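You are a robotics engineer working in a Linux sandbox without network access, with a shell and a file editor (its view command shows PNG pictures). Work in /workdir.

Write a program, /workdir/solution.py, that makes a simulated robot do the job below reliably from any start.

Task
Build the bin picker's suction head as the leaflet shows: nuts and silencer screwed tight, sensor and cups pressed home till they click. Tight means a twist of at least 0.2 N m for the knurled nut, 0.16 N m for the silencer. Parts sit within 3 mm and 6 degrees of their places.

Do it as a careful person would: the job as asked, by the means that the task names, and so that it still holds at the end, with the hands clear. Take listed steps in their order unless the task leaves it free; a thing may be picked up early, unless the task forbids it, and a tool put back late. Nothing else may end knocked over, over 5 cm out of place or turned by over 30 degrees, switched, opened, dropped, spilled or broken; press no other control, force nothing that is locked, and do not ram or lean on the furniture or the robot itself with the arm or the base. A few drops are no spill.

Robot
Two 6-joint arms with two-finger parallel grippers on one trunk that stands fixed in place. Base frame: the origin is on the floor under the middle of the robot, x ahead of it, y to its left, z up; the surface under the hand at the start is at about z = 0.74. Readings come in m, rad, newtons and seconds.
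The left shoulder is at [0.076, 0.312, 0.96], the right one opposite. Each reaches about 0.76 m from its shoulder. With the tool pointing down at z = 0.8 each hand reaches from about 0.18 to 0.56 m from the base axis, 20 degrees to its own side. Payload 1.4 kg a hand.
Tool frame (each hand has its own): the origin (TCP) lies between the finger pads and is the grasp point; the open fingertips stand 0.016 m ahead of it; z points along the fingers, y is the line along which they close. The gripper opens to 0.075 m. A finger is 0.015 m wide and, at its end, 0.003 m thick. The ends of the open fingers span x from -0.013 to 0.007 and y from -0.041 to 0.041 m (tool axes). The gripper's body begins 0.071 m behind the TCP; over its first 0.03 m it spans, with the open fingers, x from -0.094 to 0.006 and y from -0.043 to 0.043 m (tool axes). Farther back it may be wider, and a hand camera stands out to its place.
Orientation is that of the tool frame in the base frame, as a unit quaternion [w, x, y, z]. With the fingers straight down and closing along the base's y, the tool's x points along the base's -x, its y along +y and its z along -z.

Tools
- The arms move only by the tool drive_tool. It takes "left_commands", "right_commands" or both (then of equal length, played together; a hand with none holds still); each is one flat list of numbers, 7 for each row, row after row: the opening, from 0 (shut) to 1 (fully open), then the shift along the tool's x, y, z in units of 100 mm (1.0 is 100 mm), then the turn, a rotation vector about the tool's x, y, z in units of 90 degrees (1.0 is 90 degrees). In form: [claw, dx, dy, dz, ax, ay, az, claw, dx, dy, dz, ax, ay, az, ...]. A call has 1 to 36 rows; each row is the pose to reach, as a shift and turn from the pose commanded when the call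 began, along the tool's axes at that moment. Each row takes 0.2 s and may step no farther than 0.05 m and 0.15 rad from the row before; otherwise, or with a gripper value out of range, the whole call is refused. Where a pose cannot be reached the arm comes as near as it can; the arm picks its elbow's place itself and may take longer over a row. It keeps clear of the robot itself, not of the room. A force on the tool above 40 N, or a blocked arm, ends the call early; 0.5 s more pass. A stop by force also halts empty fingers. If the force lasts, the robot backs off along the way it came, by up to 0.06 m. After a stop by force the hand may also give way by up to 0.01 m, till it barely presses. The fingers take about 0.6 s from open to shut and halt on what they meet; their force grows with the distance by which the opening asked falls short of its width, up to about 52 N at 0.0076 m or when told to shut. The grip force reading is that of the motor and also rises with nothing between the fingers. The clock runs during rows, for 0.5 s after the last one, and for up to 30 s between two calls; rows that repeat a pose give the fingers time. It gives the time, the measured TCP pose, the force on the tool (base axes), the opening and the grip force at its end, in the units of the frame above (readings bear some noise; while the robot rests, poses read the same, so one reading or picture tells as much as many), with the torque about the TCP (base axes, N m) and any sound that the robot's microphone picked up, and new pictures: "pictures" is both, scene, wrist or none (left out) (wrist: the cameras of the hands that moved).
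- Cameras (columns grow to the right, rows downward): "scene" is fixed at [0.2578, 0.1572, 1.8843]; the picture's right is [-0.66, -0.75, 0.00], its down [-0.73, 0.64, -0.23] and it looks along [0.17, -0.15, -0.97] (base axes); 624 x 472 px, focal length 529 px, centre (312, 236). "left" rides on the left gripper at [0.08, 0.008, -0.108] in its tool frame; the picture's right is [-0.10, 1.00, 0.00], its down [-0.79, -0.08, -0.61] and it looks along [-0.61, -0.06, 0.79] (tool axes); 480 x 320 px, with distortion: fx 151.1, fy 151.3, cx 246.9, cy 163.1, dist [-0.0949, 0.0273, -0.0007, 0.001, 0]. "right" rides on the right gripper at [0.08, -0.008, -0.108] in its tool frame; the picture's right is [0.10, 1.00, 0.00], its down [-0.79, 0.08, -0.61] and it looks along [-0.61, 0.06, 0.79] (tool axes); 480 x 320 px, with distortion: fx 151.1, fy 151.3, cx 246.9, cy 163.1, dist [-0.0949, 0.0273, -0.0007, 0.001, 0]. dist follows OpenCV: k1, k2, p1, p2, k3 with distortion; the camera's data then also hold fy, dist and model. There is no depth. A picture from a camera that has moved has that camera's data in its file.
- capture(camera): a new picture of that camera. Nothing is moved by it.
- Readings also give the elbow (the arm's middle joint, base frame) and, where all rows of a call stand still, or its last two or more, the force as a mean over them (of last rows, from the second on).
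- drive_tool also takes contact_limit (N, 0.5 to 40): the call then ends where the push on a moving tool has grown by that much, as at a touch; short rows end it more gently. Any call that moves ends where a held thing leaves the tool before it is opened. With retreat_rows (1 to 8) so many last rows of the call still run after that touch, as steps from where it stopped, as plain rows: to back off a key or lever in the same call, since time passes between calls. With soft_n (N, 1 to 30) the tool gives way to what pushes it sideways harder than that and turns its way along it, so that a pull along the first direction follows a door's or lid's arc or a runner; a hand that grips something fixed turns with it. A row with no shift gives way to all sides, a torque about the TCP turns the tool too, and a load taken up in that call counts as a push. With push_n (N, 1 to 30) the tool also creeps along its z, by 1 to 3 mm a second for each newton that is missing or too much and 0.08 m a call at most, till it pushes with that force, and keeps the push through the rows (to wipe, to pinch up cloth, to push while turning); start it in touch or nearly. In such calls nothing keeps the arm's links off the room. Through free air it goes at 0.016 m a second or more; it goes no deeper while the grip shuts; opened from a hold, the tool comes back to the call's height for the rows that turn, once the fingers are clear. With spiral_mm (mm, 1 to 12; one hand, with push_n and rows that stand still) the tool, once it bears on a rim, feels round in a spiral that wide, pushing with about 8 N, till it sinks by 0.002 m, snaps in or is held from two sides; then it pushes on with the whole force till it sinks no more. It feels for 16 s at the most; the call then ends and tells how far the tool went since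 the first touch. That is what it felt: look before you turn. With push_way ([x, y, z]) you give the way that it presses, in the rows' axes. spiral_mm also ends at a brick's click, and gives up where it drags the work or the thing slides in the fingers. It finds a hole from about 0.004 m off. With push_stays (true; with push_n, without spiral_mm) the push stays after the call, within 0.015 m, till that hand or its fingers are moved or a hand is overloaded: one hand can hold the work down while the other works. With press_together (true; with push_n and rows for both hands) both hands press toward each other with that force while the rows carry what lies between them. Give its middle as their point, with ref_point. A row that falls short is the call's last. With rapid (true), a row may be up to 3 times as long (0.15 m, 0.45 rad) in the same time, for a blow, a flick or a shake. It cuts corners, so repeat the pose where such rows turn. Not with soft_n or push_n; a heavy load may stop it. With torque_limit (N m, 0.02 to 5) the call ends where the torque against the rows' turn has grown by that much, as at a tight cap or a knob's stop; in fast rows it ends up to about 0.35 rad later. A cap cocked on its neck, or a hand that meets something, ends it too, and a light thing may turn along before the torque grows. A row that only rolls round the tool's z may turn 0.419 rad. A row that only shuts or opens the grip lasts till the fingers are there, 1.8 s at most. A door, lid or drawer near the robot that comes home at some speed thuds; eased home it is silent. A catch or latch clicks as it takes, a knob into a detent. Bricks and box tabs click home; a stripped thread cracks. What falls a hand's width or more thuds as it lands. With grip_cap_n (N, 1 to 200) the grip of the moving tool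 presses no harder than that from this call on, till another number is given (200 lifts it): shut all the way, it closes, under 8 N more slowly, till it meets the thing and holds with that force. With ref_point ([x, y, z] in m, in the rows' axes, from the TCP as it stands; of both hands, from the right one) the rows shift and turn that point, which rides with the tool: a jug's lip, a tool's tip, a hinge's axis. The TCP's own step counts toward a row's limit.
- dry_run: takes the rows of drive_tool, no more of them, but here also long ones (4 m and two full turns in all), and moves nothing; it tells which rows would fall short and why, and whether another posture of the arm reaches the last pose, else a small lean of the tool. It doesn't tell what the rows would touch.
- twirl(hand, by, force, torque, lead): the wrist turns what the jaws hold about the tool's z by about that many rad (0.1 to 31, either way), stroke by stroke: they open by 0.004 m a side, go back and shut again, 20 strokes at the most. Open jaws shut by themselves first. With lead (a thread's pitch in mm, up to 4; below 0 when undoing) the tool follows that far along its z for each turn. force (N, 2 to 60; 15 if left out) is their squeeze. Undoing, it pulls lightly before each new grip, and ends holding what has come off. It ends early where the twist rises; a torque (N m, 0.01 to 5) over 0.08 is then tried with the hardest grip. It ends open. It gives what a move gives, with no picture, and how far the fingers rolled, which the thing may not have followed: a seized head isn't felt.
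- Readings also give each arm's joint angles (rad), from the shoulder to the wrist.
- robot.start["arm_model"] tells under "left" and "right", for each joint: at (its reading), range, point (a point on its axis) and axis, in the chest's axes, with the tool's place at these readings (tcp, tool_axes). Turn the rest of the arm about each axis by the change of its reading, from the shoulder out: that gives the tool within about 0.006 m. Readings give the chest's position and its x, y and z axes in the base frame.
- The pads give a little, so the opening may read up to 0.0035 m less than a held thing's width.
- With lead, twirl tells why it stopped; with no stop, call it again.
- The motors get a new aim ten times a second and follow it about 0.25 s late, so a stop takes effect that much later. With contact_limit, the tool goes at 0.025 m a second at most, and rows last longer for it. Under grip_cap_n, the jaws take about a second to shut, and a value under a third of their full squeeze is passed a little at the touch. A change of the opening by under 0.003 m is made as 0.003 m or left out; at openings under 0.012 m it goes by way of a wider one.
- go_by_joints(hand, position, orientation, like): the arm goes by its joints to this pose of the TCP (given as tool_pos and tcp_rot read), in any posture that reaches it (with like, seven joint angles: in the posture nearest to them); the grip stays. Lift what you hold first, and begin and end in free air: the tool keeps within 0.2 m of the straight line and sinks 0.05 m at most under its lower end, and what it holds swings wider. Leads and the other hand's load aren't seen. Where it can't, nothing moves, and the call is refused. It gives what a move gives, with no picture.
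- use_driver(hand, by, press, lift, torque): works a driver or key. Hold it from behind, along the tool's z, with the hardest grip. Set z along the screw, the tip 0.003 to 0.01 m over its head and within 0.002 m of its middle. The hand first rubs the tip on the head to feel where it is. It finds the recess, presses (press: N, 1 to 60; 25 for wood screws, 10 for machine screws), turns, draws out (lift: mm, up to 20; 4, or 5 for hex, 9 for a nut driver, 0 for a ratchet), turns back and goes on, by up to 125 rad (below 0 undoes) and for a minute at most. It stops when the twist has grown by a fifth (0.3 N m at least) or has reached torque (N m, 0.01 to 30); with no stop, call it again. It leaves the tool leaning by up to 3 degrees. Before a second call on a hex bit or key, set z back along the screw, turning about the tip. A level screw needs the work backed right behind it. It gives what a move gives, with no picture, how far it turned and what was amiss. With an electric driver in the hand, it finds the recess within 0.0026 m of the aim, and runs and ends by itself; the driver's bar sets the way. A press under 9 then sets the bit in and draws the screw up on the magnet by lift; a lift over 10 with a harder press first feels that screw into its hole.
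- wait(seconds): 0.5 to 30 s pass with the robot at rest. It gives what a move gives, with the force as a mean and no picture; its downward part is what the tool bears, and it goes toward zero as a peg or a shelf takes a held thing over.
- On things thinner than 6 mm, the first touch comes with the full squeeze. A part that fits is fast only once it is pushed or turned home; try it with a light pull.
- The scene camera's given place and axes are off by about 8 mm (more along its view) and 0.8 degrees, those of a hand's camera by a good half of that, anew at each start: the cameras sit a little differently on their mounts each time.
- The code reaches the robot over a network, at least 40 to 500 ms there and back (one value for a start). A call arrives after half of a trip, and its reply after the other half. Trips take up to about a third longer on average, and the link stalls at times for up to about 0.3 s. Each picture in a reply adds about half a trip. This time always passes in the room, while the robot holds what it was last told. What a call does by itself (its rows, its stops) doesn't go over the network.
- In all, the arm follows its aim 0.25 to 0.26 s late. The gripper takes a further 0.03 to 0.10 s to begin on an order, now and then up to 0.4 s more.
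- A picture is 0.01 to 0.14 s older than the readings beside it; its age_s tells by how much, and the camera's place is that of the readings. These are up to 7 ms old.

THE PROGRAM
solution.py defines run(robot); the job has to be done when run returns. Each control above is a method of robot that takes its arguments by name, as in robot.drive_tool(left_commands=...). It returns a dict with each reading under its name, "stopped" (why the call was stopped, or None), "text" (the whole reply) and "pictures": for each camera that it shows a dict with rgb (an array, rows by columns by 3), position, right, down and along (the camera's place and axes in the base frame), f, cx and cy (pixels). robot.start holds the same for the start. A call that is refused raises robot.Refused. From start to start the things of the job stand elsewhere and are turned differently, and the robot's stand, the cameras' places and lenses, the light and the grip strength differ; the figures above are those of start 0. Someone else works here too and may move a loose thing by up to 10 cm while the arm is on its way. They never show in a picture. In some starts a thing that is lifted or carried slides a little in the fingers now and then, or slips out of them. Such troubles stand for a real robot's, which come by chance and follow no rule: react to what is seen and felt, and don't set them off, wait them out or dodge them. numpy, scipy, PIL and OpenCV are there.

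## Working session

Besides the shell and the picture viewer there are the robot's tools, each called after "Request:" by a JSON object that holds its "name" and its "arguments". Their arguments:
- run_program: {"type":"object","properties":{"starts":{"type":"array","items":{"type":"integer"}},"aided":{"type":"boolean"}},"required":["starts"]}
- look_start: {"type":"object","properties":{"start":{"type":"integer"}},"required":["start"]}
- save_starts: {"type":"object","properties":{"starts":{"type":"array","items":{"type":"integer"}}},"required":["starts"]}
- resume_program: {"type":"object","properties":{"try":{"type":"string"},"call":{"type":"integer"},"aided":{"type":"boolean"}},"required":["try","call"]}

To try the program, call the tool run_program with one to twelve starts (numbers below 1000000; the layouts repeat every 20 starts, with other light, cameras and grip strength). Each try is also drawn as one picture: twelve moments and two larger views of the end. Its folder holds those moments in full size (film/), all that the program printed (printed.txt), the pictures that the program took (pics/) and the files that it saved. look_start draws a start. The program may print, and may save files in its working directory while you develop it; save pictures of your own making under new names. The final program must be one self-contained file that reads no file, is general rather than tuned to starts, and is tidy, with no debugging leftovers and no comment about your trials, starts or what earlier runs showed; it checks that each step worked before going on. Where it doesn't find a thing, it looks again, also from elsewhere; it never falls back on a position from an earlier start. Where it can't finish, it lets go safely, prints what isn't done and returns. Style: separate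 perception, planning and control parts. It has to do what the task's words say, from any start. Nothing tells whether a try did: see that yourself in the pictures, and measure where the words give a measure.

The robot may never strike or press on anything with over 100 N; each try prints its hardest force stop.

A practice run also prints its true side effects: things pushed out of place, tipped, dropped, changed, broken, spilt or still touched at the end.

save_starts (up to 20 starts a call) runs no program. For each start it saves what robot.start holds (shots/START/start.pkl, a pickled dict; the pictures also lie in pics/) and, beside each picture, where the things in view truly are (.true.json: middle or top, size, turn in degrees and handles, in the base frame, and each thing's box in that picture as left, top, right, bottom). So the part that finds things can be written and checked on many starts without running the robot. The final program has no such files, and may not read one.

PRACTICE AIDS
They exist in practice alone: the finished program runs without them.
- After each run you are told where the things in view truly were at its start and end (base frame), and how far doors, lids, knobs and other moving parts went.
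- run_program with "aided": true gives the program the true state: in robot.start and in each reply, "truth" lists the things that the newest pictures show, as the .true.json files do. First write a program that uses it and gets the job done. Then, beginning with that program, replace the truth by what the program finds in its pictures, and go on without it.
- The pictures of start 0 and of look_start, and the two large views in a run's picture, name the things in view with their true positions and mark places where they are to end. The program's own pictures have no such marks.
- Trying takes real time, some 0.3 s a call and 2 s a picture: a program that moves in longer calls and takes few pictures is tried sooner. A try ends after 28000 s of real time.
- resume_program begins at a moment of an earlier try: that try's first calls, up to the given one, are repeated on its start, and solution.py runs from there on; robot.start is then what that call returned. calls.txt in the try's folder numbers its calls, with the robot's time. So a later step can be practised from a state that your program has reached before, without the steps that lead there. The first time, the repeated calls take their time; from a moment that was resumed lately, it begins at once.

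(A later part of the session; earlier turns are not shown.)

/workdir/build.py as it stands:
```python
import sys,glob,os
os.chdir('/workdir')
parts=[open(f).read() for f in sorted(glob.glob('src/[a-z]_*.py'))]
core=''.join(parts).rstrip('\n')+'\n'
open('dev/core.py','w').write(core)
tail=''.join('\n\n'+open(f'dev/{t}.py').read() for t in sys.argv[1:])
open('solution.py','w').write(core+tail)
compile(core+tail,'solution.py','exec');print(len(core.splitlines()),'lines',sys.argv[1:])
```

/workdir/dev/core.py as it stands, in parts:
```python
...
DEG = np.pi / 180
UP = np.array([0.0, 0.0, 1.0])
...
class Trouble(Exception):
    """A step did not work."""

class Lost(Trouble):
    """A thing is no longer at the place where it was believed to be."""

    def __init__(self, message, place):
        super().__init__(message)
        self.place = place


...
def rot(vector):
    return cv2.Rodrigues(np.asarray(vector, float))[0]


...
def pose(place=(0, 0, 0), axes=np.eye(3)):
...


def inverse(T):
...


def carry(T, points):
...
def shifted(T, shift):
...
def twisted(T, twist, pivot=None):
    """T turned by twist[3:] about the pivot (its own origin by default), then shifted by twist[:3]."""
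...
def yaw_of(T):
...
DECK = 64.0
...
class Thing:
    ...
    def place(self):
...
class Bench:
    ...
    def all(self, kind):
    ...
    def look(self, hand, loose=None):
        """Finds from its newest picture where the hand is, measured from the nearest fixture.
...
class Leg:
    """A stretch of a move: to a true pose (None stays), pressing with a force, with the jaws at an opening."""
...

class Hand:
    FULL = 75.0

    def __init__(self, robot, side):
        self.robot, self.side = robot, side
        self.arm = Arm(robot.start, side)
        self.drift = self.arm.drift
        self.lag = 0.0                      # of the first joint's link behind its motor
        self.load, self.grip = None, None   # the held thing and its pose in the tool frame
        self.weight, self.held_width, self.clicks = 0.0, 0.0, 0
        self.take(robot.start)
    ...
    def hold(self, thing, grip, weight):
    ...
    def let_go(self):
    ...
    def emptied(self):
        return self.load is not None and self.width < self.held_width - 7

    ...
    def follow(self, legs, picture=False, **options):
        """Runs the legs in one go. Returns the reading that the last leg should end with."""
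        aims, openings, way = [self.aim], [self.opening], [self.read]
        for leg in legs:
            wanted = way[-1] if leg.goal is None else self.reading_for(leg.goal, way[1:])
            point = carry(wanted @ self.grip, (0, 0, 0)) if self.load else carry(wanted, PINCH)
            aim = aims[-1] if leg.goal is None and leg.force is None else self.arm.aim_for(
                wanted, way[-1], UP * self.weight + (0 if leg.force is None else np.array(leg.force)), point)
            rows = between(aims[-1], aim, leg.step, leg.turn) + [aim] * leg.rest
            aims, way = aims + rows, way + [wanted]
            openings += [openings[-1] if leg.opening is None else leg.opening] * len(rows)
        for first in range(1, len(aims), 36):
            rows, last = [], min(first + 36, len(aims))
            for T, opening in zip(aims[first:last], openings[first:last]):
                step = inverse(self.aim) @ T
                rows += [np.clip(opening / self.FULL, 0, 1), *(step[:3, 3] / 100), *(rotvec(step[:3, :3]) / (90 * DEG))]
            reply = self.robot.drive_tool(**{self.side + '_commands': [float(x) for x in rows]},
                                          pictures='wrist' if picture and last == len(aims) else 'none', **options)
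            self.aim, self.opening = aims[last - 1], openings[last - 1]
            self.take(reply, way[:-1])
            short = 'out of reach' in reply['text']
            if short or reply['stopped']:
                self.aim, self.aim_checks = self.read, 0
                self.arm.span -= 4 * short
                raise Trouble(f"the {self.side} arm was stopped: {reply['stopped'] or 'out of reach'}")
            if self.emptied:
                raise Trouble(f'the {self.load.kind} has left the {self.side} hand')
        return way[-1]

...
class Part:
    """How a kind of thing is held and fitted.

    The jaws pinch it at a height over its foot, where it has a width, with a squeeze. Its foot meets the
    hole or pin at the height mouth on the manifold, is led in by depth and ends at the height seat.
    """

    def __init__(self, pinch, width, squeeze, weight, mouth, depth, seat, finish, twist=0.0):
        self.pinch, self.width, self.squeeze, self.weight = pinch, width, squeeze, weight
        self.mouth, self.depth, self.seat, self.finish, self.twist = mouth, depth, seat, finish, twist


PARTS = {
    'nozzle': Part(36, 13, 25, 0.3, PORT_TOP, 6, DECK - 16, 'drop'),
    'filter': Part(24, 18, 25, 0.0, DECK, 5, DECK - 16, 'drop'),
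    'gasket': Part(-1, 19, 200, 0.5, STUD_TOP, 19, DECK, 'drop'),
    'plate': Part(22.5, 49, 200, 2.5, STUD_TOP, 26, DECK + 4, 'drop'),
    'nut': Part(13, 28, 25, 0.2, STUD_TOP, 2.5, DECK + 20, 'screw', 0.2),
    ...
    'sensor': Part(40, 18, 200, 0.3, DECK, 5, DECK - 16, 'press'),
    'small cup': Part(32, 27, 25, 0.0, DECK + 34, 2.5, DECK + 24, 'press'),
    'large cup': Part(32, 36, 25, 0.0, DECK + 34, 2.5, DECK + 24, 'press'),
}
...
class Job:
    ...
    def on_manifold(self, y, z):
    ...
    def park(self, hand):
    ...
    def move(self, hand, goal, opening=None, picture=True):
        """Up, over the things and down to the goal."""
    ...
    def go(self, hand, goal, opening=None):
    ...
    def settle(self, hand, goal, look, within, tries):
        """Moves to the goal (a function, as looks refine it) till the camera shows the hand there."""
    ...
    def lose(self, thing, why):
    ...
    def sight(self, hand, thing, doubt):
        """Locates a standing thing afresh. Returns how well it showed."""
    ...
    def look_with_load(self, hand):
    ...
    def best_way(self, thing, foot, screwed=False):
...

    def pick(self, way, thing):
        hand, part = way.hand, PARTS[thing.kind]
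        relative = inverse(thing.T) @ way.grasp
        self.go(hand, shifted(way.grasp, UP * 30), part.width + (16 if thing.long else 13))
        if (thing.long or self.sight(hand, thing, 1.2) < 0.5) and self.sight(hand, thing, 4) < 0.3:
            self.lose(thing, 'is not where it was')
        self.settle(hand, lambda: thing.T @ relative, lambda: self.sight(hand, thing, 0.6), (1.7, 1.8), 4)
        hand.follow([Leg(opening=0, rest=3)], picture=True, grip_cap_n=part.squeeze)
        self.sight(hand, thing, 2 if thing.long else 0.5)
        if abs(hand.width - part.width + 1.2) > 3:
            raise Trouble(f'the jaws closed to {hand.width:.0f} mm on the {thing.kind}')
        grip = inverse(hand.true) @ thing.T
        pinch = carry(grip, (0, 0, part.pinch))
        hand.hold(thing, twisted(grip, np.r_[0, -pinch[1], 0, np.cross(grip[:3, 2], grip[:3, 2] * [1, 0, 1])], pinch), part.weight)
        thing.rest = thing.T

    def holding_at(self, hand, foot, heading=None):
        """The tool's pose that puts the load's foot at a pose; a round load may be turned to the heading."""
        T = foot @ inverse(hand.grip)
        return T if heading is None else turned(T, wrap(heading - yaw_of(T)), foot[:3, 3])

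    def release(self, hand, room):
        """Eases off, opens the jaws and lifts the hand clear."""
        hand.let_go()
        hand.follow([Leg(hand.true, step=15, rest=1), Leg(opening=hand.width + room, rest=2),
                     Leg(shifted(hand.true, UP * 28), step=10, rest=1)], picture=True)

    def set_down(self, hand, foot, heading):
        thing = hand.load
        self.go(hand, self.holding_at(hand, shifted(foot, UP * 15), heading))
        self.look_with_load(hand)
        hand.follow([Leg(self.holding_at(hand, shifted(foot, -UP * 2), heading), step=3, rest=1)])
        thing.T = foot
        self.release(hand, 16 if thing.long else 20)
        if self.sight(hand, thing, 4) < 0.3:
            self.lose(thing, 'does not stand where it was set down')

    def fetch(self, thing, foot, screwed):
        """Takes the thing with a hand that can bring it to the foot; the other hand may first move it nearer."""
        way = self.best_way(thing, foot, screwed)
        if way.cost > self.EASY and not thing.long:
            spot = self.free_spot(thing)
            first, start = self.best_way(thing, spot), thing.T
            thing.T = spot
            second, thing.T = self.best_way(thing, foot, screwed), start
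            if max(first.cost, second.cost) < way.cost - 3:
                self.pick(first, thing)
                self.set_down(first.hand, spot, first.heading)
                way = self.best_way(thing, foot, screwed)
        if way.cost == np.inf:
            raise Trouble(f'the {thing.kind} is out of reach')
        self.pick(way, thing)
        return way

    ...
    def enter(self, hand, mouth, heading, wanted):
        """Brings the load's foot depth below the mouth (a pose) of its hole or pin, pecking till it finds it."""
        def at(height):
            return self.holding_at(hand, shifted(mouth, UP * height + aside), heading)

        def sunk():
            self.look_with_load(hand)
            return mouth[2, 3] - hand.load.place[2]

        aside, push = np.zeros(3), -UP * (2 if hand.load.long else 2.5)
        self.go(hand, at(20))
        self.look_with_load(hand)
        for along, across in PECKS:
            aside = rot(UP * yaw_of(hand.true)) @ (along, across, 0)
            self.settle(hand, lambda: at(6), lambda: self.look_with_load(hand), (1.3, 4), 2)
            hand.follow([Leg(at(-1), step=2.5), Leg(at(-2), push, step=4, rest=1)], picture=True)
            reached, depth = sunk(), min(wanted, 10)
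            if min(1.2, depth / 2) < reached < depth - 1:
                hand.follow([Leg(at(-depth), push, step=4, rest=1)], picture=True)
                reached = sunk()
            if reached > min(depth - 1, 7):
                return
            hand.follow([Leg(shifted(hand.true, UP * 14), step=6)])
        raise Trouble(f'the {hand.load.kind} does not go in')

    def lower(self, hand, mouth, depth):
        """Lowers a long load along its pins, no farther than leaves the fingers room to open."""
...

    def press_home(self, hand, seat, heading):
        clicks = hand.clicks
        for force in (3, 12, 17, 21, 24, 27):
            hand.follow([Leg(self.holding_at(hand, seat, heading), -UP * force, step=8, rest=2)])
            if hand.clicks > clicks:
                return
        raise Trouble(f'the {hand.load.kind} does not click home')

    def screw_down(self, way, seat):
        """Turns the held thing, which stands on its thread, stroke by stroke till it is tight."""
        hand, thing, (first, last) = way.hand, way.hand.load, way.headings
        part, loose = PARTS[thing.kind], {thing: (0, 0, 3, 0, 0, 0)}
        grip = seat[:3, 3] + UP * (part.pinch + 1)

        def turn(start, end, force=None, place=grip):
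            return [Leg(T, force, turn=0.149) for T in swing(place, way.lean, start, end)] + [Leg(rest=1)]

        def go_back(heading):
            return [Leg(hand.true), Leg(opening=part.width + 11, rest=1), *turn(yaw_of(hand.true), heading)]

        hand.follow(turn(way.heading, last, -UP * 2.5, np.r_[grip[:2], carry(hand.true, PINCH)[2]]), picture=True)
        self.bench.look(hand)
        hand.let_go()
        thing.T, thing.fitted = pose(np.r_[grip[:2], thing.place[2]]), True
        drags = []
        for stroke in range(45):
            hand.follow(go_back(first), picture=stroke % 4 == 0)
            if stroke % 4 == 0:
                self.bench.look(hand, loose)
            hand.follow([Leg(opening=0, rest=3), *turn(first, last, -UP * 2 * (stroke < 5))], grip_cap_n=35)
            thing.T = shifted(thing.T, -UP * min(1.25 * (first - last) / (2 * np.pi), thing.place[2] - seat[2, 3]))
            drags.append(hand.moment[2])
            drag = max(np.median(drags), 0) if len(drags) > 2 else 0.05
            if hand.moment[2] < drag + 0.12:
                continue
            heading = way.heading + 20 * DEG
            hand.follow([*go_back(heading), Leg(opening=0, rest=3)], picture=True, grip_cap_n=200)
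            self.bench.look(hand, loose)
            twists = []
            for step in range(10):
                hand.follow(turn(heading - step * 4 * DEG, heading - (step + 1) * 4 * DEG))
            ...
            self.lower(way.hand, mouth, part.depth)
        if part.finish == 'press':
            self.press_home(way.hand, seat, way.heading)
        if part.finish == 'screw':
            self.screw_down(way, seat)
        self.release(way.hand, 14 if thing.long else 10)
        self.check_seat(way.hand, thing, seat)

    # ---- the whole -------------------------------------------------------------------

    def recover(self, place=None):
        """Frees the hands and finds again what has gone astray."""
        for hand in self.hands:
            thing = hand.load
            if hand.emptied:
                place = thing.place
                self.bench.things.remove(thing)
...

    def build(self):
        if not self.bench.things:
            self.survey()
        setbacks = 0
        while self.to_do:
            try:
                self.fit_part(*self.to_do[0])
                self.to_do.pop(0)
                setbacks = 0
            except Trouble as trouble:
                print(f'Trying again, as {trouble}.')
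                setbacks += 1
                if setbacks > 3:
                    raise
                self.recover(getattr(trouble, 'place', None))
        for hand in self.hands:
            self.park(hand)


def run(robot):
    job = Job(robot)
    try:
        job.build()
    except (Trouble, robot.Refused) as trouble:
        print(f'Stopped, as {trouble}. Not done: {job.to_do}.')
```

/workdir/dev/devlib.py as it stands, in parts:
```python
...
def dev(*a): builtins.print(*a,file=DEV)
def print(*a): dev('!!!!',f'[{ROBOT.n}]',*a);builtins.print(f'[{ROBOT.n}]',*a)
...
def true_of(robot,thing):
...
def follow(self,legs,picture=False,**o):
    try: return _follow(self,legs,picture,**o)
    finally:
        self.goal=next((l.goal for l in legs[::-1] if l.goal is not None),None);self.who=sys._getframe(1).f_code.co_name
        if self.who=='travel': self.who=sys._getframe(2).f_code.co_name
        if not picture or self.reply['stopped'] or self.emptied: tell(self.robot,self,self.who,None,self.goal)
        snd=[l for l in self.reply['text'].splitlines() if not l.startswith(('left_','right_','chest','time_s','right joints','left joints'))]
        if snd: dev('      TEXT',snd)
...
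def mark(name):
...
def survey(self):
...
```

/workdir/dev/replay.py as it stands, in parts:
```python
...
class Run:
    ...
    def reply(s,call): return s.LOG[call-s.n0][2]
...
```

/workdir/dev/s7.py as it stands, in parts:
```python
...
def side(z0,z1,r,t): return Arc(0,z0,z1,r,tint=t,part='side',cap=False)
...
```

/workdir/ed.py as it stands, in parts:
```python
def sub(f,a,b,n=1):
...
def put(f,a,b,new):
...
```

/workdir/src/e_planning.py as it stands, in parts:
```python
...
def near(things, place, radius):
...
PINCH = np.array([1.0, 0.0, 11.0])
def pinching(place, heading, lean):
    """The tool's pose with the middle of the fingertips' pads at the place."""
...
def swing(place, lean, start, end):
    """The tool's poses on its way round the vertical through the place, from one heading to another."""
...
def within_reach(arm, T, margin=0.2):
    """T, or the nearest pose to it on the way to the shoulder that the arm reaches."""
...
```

```bash
cd /workdir && cat > dev/x14.py <<'E'
RESUME=('019_start16',301)
def exp(robot):
    job=Job(robot);l,r=job.hands
    cup=min(job.bench.all('small cup'),key=lambda t:t.place[1])
    for hand,heading,lean,pinch,caps in ((r,41,45,32,(6,12,25)),(r,41,25,32,(25,)),(r,41,25,35,(25,)),(r,41,25,26,(25,)),(r,-10,25,32,(25,)),(r,70,25,32,(25,)),(l,-40,25,32,(25,)),(l,-20,45,32,(25,200))):
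        G=lambda:pinching(cup.place+UP*pinch,heading*DEG,lean*DEG)
        job.go(hand,shifted(G(),UP*30),40);job.sight(hand,cup,3)
        job.settle(hand,G,lambda:job.sight(hand,cup,0.6),(1.7,1.8),3)
        for cap in caps:
            hand.follow([Leg(opening=0,rest=5)],picture=True,grip_cap_n=cap)
            t=true_of(robot,cup)[2]
            print(hand.side,heading,lean,pinch,cap,f'w={hand.width:.1f}',hand.reply[hand.side+'_finger_force'],t['yaw'],t['tilt'],t['size'])
        hand.follow([Leg(opening=40,rest=2),Leg(shifted(hand.true,UP*30),step=10,rest=1)])
E
python3 build.py devlib x14
```

```text
1479 lines ['devlib', 'x14']
```

Request:
{"name": "resume_program", "arguments": {"try": "019_start16", "call": 301, "aided": true}}

```text
start 16: the program ran to its end; ended at 1293 s after 46 calls; force stops 0; side effects: none; picture: runs/020_start16/film.png
truly, at the start (base frame, m): filter cartridge middle [0.526, -0.23, 0.757], turned -90.0 degrees; filter cartridge middle [0.526, -0.314, 0.757], turned -90.0 degrees; filter cartridge middle [0.526, -0.356, 0.757], turned -90.0 degrees; filter cartridge middle [0.526, -0.44, 0.757], turned -90.0 degrees; ejector nozzle middle [0.526, -0.272, 0.764], turned -90.0 degrees; gasket middle [0.631, -0.355, 0.756], turned -90.0 degrees; cup plate middle [0.631, 0.355, 0.769], turned -90.0 degrees; knurled nut middle [0.477, 0.108, 0.748], turned -96.0 degrees; knurled nut middle [0.497, 0.057, 0.748], turned -103.0 degrees; silencer middle [0.57, -0.175, 0.758], turned -108.0 degrees; proximity sensor middle [0.526, -0.398, 0.766], turned -90.0 degrees; large suction cup middle [0.526, 0.428, 0.763], turned -90.0 degrees; small suction cup middle [0.526, 0.366, 0.763], turned -90.0 degrees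; small suction cup middle [0.526, 0.242, 0.763], turned -90.0 degrees; large suction cup middle [0.526, 0.304, 0.763], turned -90.0 degrees
truly, at the end (base frame, m): gasket middle [0.616, 0.0, 0.806], turned -90.0 degrees; cup plate middle [0.616, 0.0, 0.823], turned -90.0 degrees; knurled nut middle [0.616, 0.104, 0.832], turned -118.0 degrees; knurled nut middle [0.616, -0.104, 0.832], turned -148.0 degrees; silencer middle [0.616, 0.16, 0.822], turned -61.0 degrees; proximity sensor middle [0.616, -0.16, 0.81], turned -65.0 degrees; large suction cup middle [0.526, 0.428, 0.763], turned -90.0 degrees; small suction cup middle [0.526, 0.366, 0.763], turned -90.0 degrees; small suction cup middle [0.401, 0.006, 0.757], turned -113.0 degrees; large suction cup middle [0.526, 0.304, 0.763], turned -90.0 degrees; leaflet middle [0.801, -0.037, 0.873], turned -85.0 degrees
[307] right 41 45 32 6 w=22.3 4.2 -113.0 2 [0.027, 0.027, 0.034]
[308] right 41 45 32 12 w=20.9 7.8 -113.0 1 [0.027, 0.027, 0.034]
[309] right 41 45 32 25 w=17.6 23.4 -114.0 1 [0.027, 0.027, 0.034]
[315] right 41 25 32 25 w=17.6 24.3 -114.0 1 [0.027, 0.027, 0.034]
[320] right 41 25 35 25 w=17.6 23.5 -114.0 0 [0.027, 0.027, 0.034]
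[325] right 41 25 26 25 w=17.6 22.6 -114.0 0 [0.027, 0.027, 0.034]
[329] right -10 25 32 25 w=18.0 20.9 -114.0 1 [0.027, 0.027, 0.034]
[333] right 70 25 32 25 w=17.6 21.6 -114.0 0 [0.027, 0.027, 0.034]
[340] left -40 25 32 25 w=17.6 24.0 -113.0 0 [0.027, 0.027, 0.034]
[345] left -20 45 32 25 w=17.6 24.1 -113.0 2 [0.027, 0.027, 0.034]
[346] left -20 45 32 200 w=15.8 51.1 -113.0 2 [0.027, 0.027, 0.034]
```

```bash
cd /workdir && cat > dev/x14.py <<'E'
RESUME=('019_start16',301)
def thrust(job,hand,seat,heading,force,tilt,step,rest):
    T=job.holding_at(hand,seat,heading);ahead=rot(UP*yaw_of(T))[:,0];c=hand.clicks;t=hand.reply['time_s']
    try:
        hand.follow([Leg(T,-UP*3,step=8),Leg(T,force*(tilt*ahead-UP),step=step,rest=rest),Leg(T,-UP*2,step=step,rest=1)],picture=True)
    except Trouble as e:
        print(e);hand.aim=shifted(hand.read,-UP*9);hand.follow([Leg(T,-UP*2,step=10,rest=1)],picture=True)
    job.look_with_load(hand)
    print('thrust',force,tilt,step,rest,'click',hand.clicks-c,f'dt={hand.reply["time_s"]-t:.1f} w={hand.width:.1f}',true_of(ROBOT,hand.load)[0],true_of(ROBOT,hand.load)[2]['tilt'])
    return hand.clicks>c
def exp(robot):
    job=Job(robot);l,r=job.hands
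    for kind,y,plan in (('small cup',-20,[(20,0,20,1),(24,0,20,1)]),('small cup',20,[(17,0,20,1),(20,0,20,1),(24,0,20,1),(28,0,20,1)]),('large cup',-60,[(17,0.25,20,3),(20,0.25,20,3),(24,0.25,20,3)]),('large cup',60,[(20,0.15,30,1),(24,0.15,30,1),(28,0.15,30,1)])):
        part=PARTS[kind];part.depth=5.5
        if y==-20: part.width=19
        elif y==20: part.width=27
        seat,mouth=job.on_manifold(y,part.seat),job.on_manifold(y,part.mouth)
        thing=min((t for t in job.bench.all(kind) if not t.fitted),key=lambda t:t.place[1])
        way=job.best_way(thing,seat);mark(f'{kind} {y}')
        if y==-20:
            G=lambda:pinching(thing.place+UP*32,41*DEG,40*DEG)
            job.go(r,shifted(G(),UP*30),40);job.sight(r,thing,3);job.settle(r,G,lambda:job.sight(r,thing,0.6),(1.7,1.8),3)
            r.follow([Leg(opening=0,rest=3)],picture=True,grip_cap_n=25);job.bench.look(r)
            grip=inverse(r.true)@thing.T;pinch=carry(grip,(0,0,32))
            r.hold(thing,twisted(grip,np.r_[0,-pinch[1],0,np.cross(grip[:3,2],grip[:3,2]*[1,0,1])],pinch),0)
        else: job.pick(way,thing)
        hand=way.hand
        try:
            global PECKS
            PECKS=PECKS[:5]
            job.enter(hand,mouth,way.heading,part.depth)
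        except Trouble as e:
            print(e);job.recover();job.bench.things.remove(thing);continue
        for p in plan:
            if thrust(job,hand,seat,way.heading,*p): break
        hand.let_go();hand.follow([Leg(hand.true,step=15,rest=1),Leg(opening=38 if 'small' in kind else 46,rest=2),Leg(shifted(hand.true,UP*28),step=10,rest=1)],picture=True)
        thing.T,thing.fitted=seat,True
E
python3 build.py devlib x14
```

```text
1479 lines ['devlib', 'x14']
```

Request:
{"name": "resume_program", "arguments": {"try": "019_start16", "call": 301, "aided": true}}

```text
start 16: the program ran to its end; ended at 1300 s after 36 calls; force stops 0; side effects: none; picture: runs/021_start16/film.png
truly, at the start (base frame, m): filter cartridge middle [0.526, -0.23, 0.757], turned -90.0 degrees; filter cartridge middle [0.526, -0.314, 0.757], turned -90.0 degrees; filter cartridge middle [0.526, -0.356, 0.757], turned -90.0 degrees; filter cartridge middle [0.526, -0.44, 0.757], turned -90.0 degrees; ejector nozzle middle [0.526, -0.272, 0.764], turned -90.0 degrees; gasket middle [0.631, -0.355, 0.756], turned -90.0 degrees; cup plate middle [0.631, 0.355, 0.769], turned -90.0 degrees; knurled nut middle [0.477, 0.108, 0.748], turned -96.0 degrees; knurled nut middle [0.497, 0.057, 0.748], turned -103.0 degrees; silencer middle [0.57, -0.175, 0.758], turned -108.0 degrees; proximity sensor middle [0.526, -0.398, 0.766], turned -90.0 degrees; large suction cup middle [0.526, 0.428, 0.763], turned -90.0 degrees; small suction cup middle [0.526, 0.366, 0.763], turned -90.0 degrees; small suction cup middle [0.526, 0.242, 0.763], turned -90.0 degrees; large suction cup middle [0.526, 0.304, 0.763], turned -90.0 degrees
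truly, at the end (base frame, m): gasket middle [0.616, 0.0, 0.806], turned -90.0 degrees; cup plate middle [0.616, 0.0, 0.823], turned -90.0 degrees; knurled nut middle [0.616, 0.104, 0.832], turned -118.0 degrees; knurled nut middle [0.616, -0.104, 0.832], turned -148.0 degrees; silencer middle [0.616, 0.16, 0.822], turned -61.0 degrees; proximity sensor middle [0.616, -0.16, 0.81], turned -65.0 degrees; large suction cup middle [0.617, 0.06, 0.845], turned -149.0 degrees; small suction cup middle [0.616, 0.02, 0.845], turned -135.0 degrees; small suction cup middle [0.616, -0.02, 0.845], turned -126.0 degrees; large suction cup middle [0.616, -0.06, 0.845], turned -144.0 degrees; leaflet middle [0.801, -0.037, 0.873], turned -85.0 degrees
[311] thrust 20 0 20 1 click 1 dt=5.1 w=25.6 [616.0 -20.0 845.0] 0
[320] thrust 17 0 20 1 click 1 dt=4.7 w=25.6 [617.0 20.0 845.0] 0
[328] thrust 17 0.25 20 3 click 1 dt=5.7 w=34.6 [616.0 -60.0 845.0] 0
[336] thrust 20 0.15 30 1 click 1 dt=4.0 w=34.6 [617.0 60.0 845.0] 0
```

```bash
cd /workdir && grep -v "stops so far: [0-9]*'\]" runs/021_start16/dev.txt | cut -c1-200 | grep -v "settle q\|move w" | head -100
```

```text
######## small cup -20 call 301 t=1166 cpu=1 real=1
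[303] r move q=0.90 sur=[0.4 -0.5 0.6] small cup:0.59 w=39.6 F=[1.0 0.0 0.5] Mz=-0.03 off=[3.2 -2.1 0.1] [-0.4 0.2 0.1] TRUE=[400   2 757] 0/-113 e-t=[-0.2 -0.6 -0.3]
[307] r exp q=0.84 sur=[-0.6 0.3 -0.3]  w=17.6 F=[0.8 0.5 -0.1] Mz=0.00
[308] r move q=0.99 sur=[-0.4 1.1 0.7]  w=17.6 F=[-3.1 -1.9 -0.3] Mz=0.00 off=[1.8 0.2 6.0] [-0.3 -0.1 -0.1] TRUE=[618 -21 880] 1/-126 e-t=[-0.6 0.6 1.0]
      load q=0.09 moved=[0.0 0.0 0.0] [0.0 0.0 0.0] foot=[619.3 -22.2 864.0] rv=[-0.3 -0.2 -14.4] e-t=[-0.6 0.6 1.0]
      load q=0.41 moved=[0.0 0.0 -0.7] [-0.0 0.0 -0.0] foot=[618.0 -22.2 841.5] rv=[0.2 0.2 -14.3] e-t=[0.1 0.5 1.5]
[310] r enter q=0.97 sur=[0.1 0.3 0.6]  w=25.6 F=[2.7 1.7 2.1] Mz=0.02 off=[0.3 0.2 -6.4] [-0.0 0.2 -0.1] TRUE=[616 -20 846] 0/-126 e-t=[-0.3 -0.3 0.6]
      load q=0.69 moved=[-0.0 0.0 -1.7] [-0.0 0.0 0.0] foot=[617.6 -22.1 827.9] rv=[-0.1 0.2 -14.4] e-t=[-0.3 -0.3 -1.1]
[311] r thrust q=0.98 sur=[-0.0 -0.0 0.4]  w=25.6 F=[-3.6 -0.8 0.8] Mz=0.02 off=[0.6 0.3 -1.3] [0.4 0.0 -0.1] TRUE=[616 -20 845] 0/-126 e-t=[0.1 -0.0 -1.3]
      load q=0.60 moved=[-0.0 0.0 -0.4] [-0.0 0.0 -0.0] foot=[618.0 -21.7 826.4] rv=[0.4 0.1 -14.5] e-t=[0.1 -0.0 -1.6]
!!!! [311] thrust 20 0 20 1 click 1 dt=5.1 w=25.6 [616.0 -20.0 845.0] 0
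######## small cup 20 call 312 t=1205 cpu=5 real=50
---- pick small cup [530.4 365.6 746.0] l c=2.5 ln=45 h=8>[-37]
[314] l move q=1.00 sur=[1.0 -1.6 1.3] small cup:0.94 w=40.3 F=[0.1 0.5 0.9] Mz=-0.05 off=[0.6 -2.0 0.2] [-0.9 0.2 -0.2] TRUE=[526 366 763] 0/-90 e-t=[0.1 0.9 -0.3]
[316] l pick q=1.00 sur=[-0.2 0.4 -0.2] small cup:0.54 w=25.2 F=[-0.6 0.1 0.7] Mz=-0.03 TRUE=[526 366 763] 1/-90 e-t=[0.1 0.8 0.2]
[317] l move q=0.68 sur=[-0.1 -0.4 0.6]  w=25.6 F=[0.1 -0.4 1.7] Mz=0.02 off=[-1.0 -2.0 -1.0] [0.3 0.7 0.5] TRUE=[615  19 873] 1/-134 e-t=[-0.7 -1.3 0.9]
      load q=0.79 moved=[0.0 0.0 -0.3] [-0.0 -0.0 0.0] foot=[616.3 16.0 856.6] rv=[0.1 0.7 -44.5] e-t=[-0.7 -1.3 0.6]
      load q=0.55 moved=[0.0 0.0 0.1] [-0.0 -0.0 -0.0] foot=[616.4 18.1 841.7] rv=[0.0 0.5 -45.1] e-t=[-0.7 -1.2 -0.3]
[319] l enter q=0.69 sur=[0.2 -0.5 0.2]  w=25.6 F=[9.8 -4.0 0.5] Mz=-0.08 off=[0.2 -0.9 -5.6] [0.1 0.3 -0.0] TRUE=[616  20 847] 1/-135 e-t=[-0.4 -1.4 0.4]
      load q=0.59 moved=[0.0 0.0 0.7] [-0.0 -0.0 -0.0] foot=[617.7 16.9 831.0] rv=[0.0 0.3 -45.1] e-t=[-0.4 -1.4 1.0]
[320] l thrust q=0.79 sur=[0.4 0.8 0.4]  w=25.6 F=[0.8 -0.3 -0.3] Mz=0.10 off=[0.6 -0.3 0.5] [-0.6 -0.1 0.2] TRUE=[617  20 845] 0/-135 e-t=[-0.9 -1.0 0.6]
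      load q=0.72 moved=[0.0 0.0 -0.6] [0.0 0.0 -0.0] foot=[618.4 17.1 828.0] rv=[-0.5 -0.3 -44.9] e-t=[-0.8 -1.0 -0.0]
!!!! [320] thrust 17 0 20 1 click 1 dt=4.7 w=25.6 [617.0 20.0 845.0] 0
######## large cup -60 call 321 t=1239 cpu=7 real=93
---- pick large cup [530.0 303.3 746.0] l c=4.8 ln=54 h=0>[-53]
[322] l move q=0.98 sur=[-0.0 0.6 0.1] large cup:0.80 w=49.3 F=[0.0 0.2 1.1] Mz=-0.01 off=[-0.6 0.3 -1.0] [0.1 -0.2 0.1] TRUE=[526 304 763] 0/-90 e-t=[0.0 0.3 -0.4]
[324] l pick q=0.96 sur=[-0.1 0.6 -0.4] large cup:0.86 w=34.2 F=[-0.9 -0.1 1.1] Mz=-0.03 TRUE=[526 304 763] 0/-90 e-t=[-0.1 0.6 0.3]
[325] l move q=0.92 sur=[0.7 1.1 -1.3]  w=34.6 F=[0.5 -0.1 1.2] Mz=0.04 off=[2.0 0.8 2.3] [-0.2 0.5 0.2] TRUE=[618 -59 877] 0/-144 e-t=[-0.7 -0.8 0.3]
      load q=1.00 moved=[0.0 -0.0 0.3] [0.0 0.0 -0.0] foot=[618.8 -61.6 860.6] rv=[-0.4 0.4 -53.0] e-t=[-0.7 -0.8 0.6]
      load q=0.97 moved=[0.0 0.0 0.0] [0.0 0.0 -0.0] foot=[618.3 -61.4 846.9] rv=[0.2 -0.0 -53.1] e-t=[-1.4 -0.7 0.9]
[327] l enter q=0.74 sur=[-0.7 -0.4 0.4]  w=34.6 F=[-0.1 0.9 0.9] Mz=-0.05 off=[-0.6 0.2 -5.6] [0.0 -0.4 -0.2] TRUE=[616 -60 847] 1/-144 e-t=[-0.9 -0.3 0.4]
      load q=0.83 moved=[0.0 0.0 -0.2] [-0.0 -0.0 0.0] foot=[616.9 -62.0 830.2] rv=[0.2 -0.4 -53.4] e-t=[-0.9 -0.3 0.2]
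[328] l thrust q=0.74 sur=[1.0 -0.2 -0.5]  w=34.6 F=[6.0 -3.0 1.6] Mz=-0.02 off=[0.2 -1.2 0.3] [0.0 0.2 0.1] TRUE=[616 -60 845] 0/-144 e-t=[-0.3 -1.7 0.3]
      load q=0.93 moved=[0.0 0.0 0.2] [-0.0 -0.0 0.0] foot=[617.3 -63.4 828.5] rv=[-0.1 0.2 -53.1] e-t=[-0.3 -1.7 0.5]
!!!! [328] thrust 17 0.25 20 3 click 1 dt=5.7 w=34.6 [616.0 -60.0 845.0] 0
######## large cup 60 call 329 t=1271 cpu=11 real=132
---- pick large cup [530.7 427.6 746.0] l c=2.3 ln=42 h=15>[-43]
[330] l move q=0.97 sur=[0.1 1.1 0.6] large cup:0.94 w=48.6 F=[0.3 0.8 1.1] Mz=-0.02 off=[-0.2 1.0 -0.4] [-0.6 0.3 0.1] TRUE=[526 428 763] 0/-90 e-t=[0.2 0.4 -0.2]
[332] l pick q=0.99 sur=[-0.1 -1.0 0.7] large cup:0.88 w=34.2 F=[-0.1 0.6 0.7] Mz=-0.08 TRUE=[526 427 763] 1/-90 e-t=[0.1 1.3 -0.5]
[333] l move q=0.67 sur=[0.1 1.9 -0.4]  w=34.6 F=[10.8 -2.0 1.0] Mz=-0.07 off=[-0.1 0.4 -2.6] [0.0 -0.1 -0.1] TRUE=[616  61 872] 1/-149 e-t=[-0.6 -1.1 0.5]
      load q=0.81 moved=[0.1 0.0 -0.0] [-0.0 -0.0 -0.0] foot=[618.0 58.2 855.4] rv=[0.1 -0.1 -58.7] e-t=[-0.5 -1.0 0.4]
      load q=0.92 moved=[0.0 0.0 -0.3] [0.0 0.0 -0.0] foot=[617.9 58.4 843.8] rv=[-0.0 0.0 -58.7] e-t=[0.4 -0.9 -1.2]
[335] l enter q=0.67 sur=[0.5 -0.3 -0.0]  w=34.6 F=[0.5 0.8 1.4] Mz=-0.01 off=[1.4 -0.5 -2.7] [-0.1 0.0 -0.2] TRUE=[617  60 851] 1/-150 e-t=[-0.1 -1.0 -0.7]
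      load q=1.00 moved=[0.0 -0.0 0.1] [-0.0 -0.0 0.0] foot=[619.3 57.2 833.4] rv=[-0.1 -0.0 -58.8] e-t=[-0.1 -1.0 -0.6]
[336] l thrust q=0.72 sur=[-0.2 -0.4 -0.1]  w=34.6 F=[4.0 -0.8 1.3] Mz=0.04 off=[1.3 -0.4 -0.9] [-0.2 0.0 -0.1] TRUE=[617  60 845] 0/-149 e-t=[-0.2 -1.0 -0.9]
      load q=1.00 moved=[0.0 -0.0 0.3] [0.0 0.0 0.0] foot=[619.2 57.1 827.4] rv=[-0.2 -0.1 -58.7] e-t=[-0.2 -1.1 -0.6]
!!!! [336] thrust 20 0.15 30 1 click 1 dt=4.0 w=34.6 [617.0 60.0 845.0] 0
######## end call 337 t=1300 cpu=12 real=167
```

```bash
cd /workdir && cat > /tmp/e.py <<'E'
import sys;sys.path.insert(0,'/workdir')
from ed import *
sub('a','''class Lost(Trouble):''','''class Stopped(Trouble):
    """An arm did not get to the end of its move."""


class Lost(Trouble):''')
sub('f',"self.width < self.held_width - 7","self.width < 0.55 * self.held_width")
sub('f','''                self.aim, self.aim_checks = self.read, 0
                self.arm.span -= 4 * short
                raise Trouble(''','''                self.aim, self.aim_checks = shifted(self.read, -UP * self.SAG), 0
                self.arm.span -= 4 * short
                raise Stopped(''')
sub('f','''    FULL = 75.0
''','''    FULL = 75.0     # the jaws' widest opening
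    SAG = 9.0       # how far the hand comes to rest below the pose that the robot holds as commanded
''')
sub('g',"""    'small cup': Part(32, 27, 25, 0.0, DECK + 34, 2.5, DECK + 24, 'press'),
    'large cup': Part(32, 36, 25, 0.0, DECK + 34, 2.5, DECK + 24, 'press'),""","""    'small cup': Part(32, 27, 25, 0.0, DECK + 34, 5, DECK + 24, 'press', give=11),
    'large cup': Part(32, 36, 25, 0.0, DECK + 34, 5, DECK + 24, 'press', give=14),""")
put('g','    The jaws pinch it','PARTS = {','''    The jaws pinch it at a height over its foot, where it has a width, with a squeeze under which it may give.
    Its foot meets the hole or pin at the height mouth on the manifold, is led in by depth and ends at the
    height seat. A screwed thing is tight at the twist (N m).
    """

    def __init__(self, pinch, width, squeeze, weight, mouth, depth, seat, finish, twist=0.0, give=0.0):
        self.pinch, self.width, self.squeeze, self.weight, self.give = pinch, width, squeeze, weight, give
        self.mouth, self.depth, self.seat, self.finish, self.twist = mouth, depth, seat, finish, twist

    def fills(self, opening):
        return -4.2 - self.give < opening - self.width < 1.8


''')
put('g','    def pick(self','    def holding_at','''    def approach(self, way, thing):
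        """Brings the open jaws round the thing."""
        hand, relative = way.hand, inverse(thing.T) @ way.grasp
        self.go(hand, shifted(way.grasp, UP * 30), PARTS[thing.kind].width + (16 if thing.long else 13))
        if (thing.long or self.sight(hand, thing, 1.2) < 0.5) and self.sight(hand, thing, 4) < 0.3:
            self.lose(thing, 'is not where it was')
        self.settle(hand, lambda: thing.T @ relative, lambda: self.sight(hand, thing, 0.6), (1.7, 1.8), 4)

    def pick(self, way, thing):
        hand, part = way.hand, PARTS[thing.kind]
        self.approach(way, thing)
        hand.follow([Leg(opening=0, rest=3)], picture=True, grip_cap_n=part.squeeze)
        self.sight(hand, thing, 2 if thing.long else 0.5)
        if not part.fills(hand.width):
            raise Trouble(f'the jaws closed to {hand.width:.0f} mm on the {thing.kind}')
        grip = inverse(hand.true) @ thing.T
        pinch = carry(grip, (0, 0, part.pinch))
        hand.hold(thing, twisted(grip, np.r_[0, -pinch[1], 0, np.cross(grip[:3, 2], grip[:3, 2] * [1, 0, 1])], pinch), part.weight)
        thing.rest = thing.T

''')
put('g','    def release(','    def fetch','''    def release(self, hand, room):
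        """Eases off, opens the jaws and lifts the hand clear."""
        width = max(hand.width, PARTS[hand.load.kind].width - 1.5) if hand.load else hand.width
        hand.let_go()
        hand.follow([Leg(hand.true, step=15, rest=1), Leg(opening=width + room, rest=2),
                     Leg(shifted(hand.true, UP * 28), step=10, rest=1)], picture=True)

    def set_down(self, hand, foot, heading):
        thing = hand.load
        self.go(hand, self.holding_at(hand, shifted(foot, UP * 20), heading))
        self.look_with_load(hand)
        self.settle(hand, lambda: self.holding_at(hand, shifted(foot, UP * 6), heading), lambda: self.look_with_load(hand), (3, 3), 2)
        hand.follow([Leg(self.holding_at(hand, foot, heading), -UP, step=2.5, rest=1)])
        thing.T = foot
        self.release(hand, 16 if thing.long else 20)
        if self.sight(hand, thing, 4) < 0.3:
            self.lose(thing, 'does not stand where it was set down')

''')
sub('g',"lambda: self.look_with_load(hand), (1.3, 4), 2)","lambda: self.look_with_load(hand), (1.05, 4), 4)")
put('g','    def press_home','    # ---- the whole','''    def press_home(self, hand, seat, heading):
        """Gives the held thing short pushes, each firmer than the last, till it clicks."""
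        clicks, T = hand.clicks, self.holding_at(hand, seat, heading)
        push = 0.15 * rot(UP * yaw_of(T))[:, 0] - UP
        for force in (20, 23, 26, 29):
            ease_off = Leg(T, 2 * push, step=25, rest=1)
            try:
                hand.follow([Leg(T, 3 * push, step=8), Leg(T, force * push, step=25, rest=1), ease_off], picture=True)
            except Stopped:
                hand.follow([ease_off], picture=True)
            self.bench.look(hand)
            if hand.clicks > clicks:
                return
        raise Trouble(f'the {hand.load.kind} does not click home')

    def start_thread(self, way, seat):
        """Gives the held thing, which stands on its thread, a first turn, from which on it counts as fitted."""
        hand, thing = way.hand, way.hand.load
        place = np.r_[seat[:2, 3], carry(hand.true, PINCH)[2]]
        hand.follow(turning(place, way.lean, way.heading, way.headings[1], -UP * 2.5), picture=True)
        self.bench.look(hand)
        hand.let_go()
        thing.T, thing.fitted = pose(np.r_[seat[:2, 3], thing.place[2]]), True

    def screw_down(self, way, thing, seat):
        """Turns the thing between the jaws stroke by stroke till it is tight."""
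        hand, part, (first, last) = way.hand, PARTS[thing.kind], way.headings
        place = seat[:3, 3] + UP * (part.pinch + 1)

        def go_back(heading, look):
            hand.follow([Leg(hand.true), Leg(opening=part.width + 11, rest=1),
                         *turning(place, way.lean, yaw_of(hand.true), heading)], picture=look)
            if look:
                self.bench.look(hand, {thing: (0, 0, 3, 0, 0, 0)})

        drags = []
        for stroke in range(45):
            go_back(first, stroke % 4 == 0)
            hand.follow([Leg(opening=0, rest=3), *turning(place, way.lean, first, last, -UP * 2 * (stroke < 5))], grip_cap_n=35)
            if not part.fills(hand.width):
                self.lose(thing, 'has come off its thread')
            thing.T = shifted(thing.T, -UP * min(1.25 * (first - last) / (2 * np.pi), thing.place[2] - seat[2, 3]))
            drags.append(hand.moment[2])
            drag = max(np.median(drags), 0) if len(drags) > 2 else 0.05
            if hand.moment[2] > drag + 0.12:
                go_back(way.heading + 20 * DEG, True)
                if self.tighten(way, place, drag, part.twist):
                    return
        raise Trouble(f'the {thing.kind} does not get tight')

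    def tighten(self, way, place, drag, wanted):
        """Turns on in small steps with the hardest grip. Returns whether the twist beyond the drag got to what is wanted."""
        hand, twists, headings = way.hand, [], way.heading + np.arange(20, -21, -4) * DEG
        hand.follow([Leg(opening=0, rest=3)], grip_cap_n=200)
        for start, end in zip(headings, headings[1:]):
            hand.follow(turning(place, way.lean, start, end))
            twists.append(hand.moment[2] - drag)
            if twists[-1] > wanted + 0.1:
                return True
        return np.median(twists[-4:]) > wanted + 0.04

    def check_seat(self, hand, thing, seat):
        """Makes sure from the picture that the thing which the hand has just left sits at its seat."""
        doubt = (0.6, 0.6, 3, 0.01, 0.01, 0.005) if thing.long else (0.4, 0.4, 3, 0, 0, 0)
        shown = []
        for rise in (0, 35):
            if rise:
                hand.follow([Leg(within_reach(hand.arm, shifted(hand.true, UP * rise)), step=20, rest=1)], picture=True)
            thing.T = seat
            shown.append(self.bench.look(hand, {thing: doubt}).get(thing, 0) > 0.4)
            if shown[-1] and thing.place[2] < seat[2, 3] + 2.2:
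                thing.T, thing.fitted = pose(np.r_[thing.place[:2], seat[2, 3]], rot(UP * yaw_of(thing.T))), True
                return
        if all(shown) and PARTS[thing.kind].finish != 'press':
            raise Trouble(f'the {thing.kind} stands too high')
        if not thing.fitted:
            self.lose(thing, 'does not sit in its place')
        thing.T = seat

    def choose(self, kind, y):
        """The thing for a place: the one that is there already, else the one that lies on the same side."""
        there = near(self.bench.all(kind), self.on_manifold(y, DECK)[:3, 3], 8)
        places = sorted(place for other, place in self.to_do if other == kind)
        loose = sorted((thing for thing in self.bench.all(kind) if not thing.fitted), key=lambda thing: thing.place[1])
        return there[0] if there else loose[places.index(y)]

    def fit_part(self, kind, y):
        part, thing = PARTS[kind], self.choose(kind, y)
        seat, mouth = self.on_manifold(y, part.seat), self.on_manifold(y, part.mouth)
        if thing.fitted and part.finish != 'screw':
            return
        if thing.fitted:
            way = self.best_way(thing, seat, True)
            self.approach(way, thing)
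        else:
            way = self.fetch(thing, shifted(mouth, -UP * (part.depth + 1)) if part.finish == 'drop' else seat, part.finish == 'screw')
            self.enter(way.hand, mouth, way.heading, part.depth)
        if thing.long:
            self.lower(way.hand, mouth, part.depth)
        elif part.finish == 'press':
            self.press_home(way.hand, seat, way.heading)
            thing.fitted = True
        elif part.finish == 'screw':
            if not thing.fitted:
                self.start_thread(way, seat)
            self.screw_down(way, thing, seat)
        self.release(way.hand, 14 if thing.long else 10)
        self.check_seat(way.hand, thing, seat)

''')
put('g','    def build(self)',None,'''    def build(self):
        if not self.bench.things:
            self.survey()
        setbacks, place = 0, None
        while self.to_do:
            try:
                if setbacks:
                    self.recover(place)
                self.fit_part(*self.to_do[0])
                self.to_do.pop(0)
                setbacks = 0
            except (Trouble, self.robot.Refused) as trouble:
                setbacks, place = setbacks + 1, getattr(trouble, 'place', None)
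                if setbacks > 5:
                    raise
                print(f'Trying again, as {trouble}.')
        for hand in self.hands:
            self.park(hand)


def run(robot):
    job = Job(robot)
    try:
        job.build()
    except (Trouble, robot.Refused) as trouble:
        print(f'Stopped, as {trouble}. Not done: {job.to_do}.')
''')
sub('f','''class Hand:
''','''def turning(place, lean, start, end, force=None):
    """The legs that take the pinching fingers round the vertical through the place, from one heading to another."""
    return [Leg(T, force, turn=0.149) for T in swing(place, lean, start, end)] + [Leg(rest=1)]


class Hand:
''')
E
python3 /tmp/e.py && sed -i "s/'right joints','left joints'/'right joints','left joints','stops so far'/" dev/devlib.py && python3 build.py devlib && cat > dev/summ.py <<'E'
import sys,glob,re,pickle
for d in sorted(glob.glob(f'/workdir/runs/{sys.argv[1]}_start*'),key=lambda d:int(d.split('start')[-1])):
    L=open(d+'/dev.txt').read().splitlines();out=[];cur=None;pecks=0
    for l in L:
        if l.startswith('########'):
            if cur and pecks>1: out.append(f'{cur}x{pecks}')
            cur=re.sub(r"[(' )]",'',l[13:].split('call')[0]);pecks=0;last=l
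        if re.match(r'\[\d+\] . enter w',l): pecks+=1+(pecks==0)
    print(d.split('/')[-1],last[9:],*out)
    for l in L:
        if l.startswith('!!!!') or ('TEXT' in l and 'snap' not in l) or 'Error' in l: print('    ',l.strip()[:170])
E
```

```text
1533 lines ['devlib']
```

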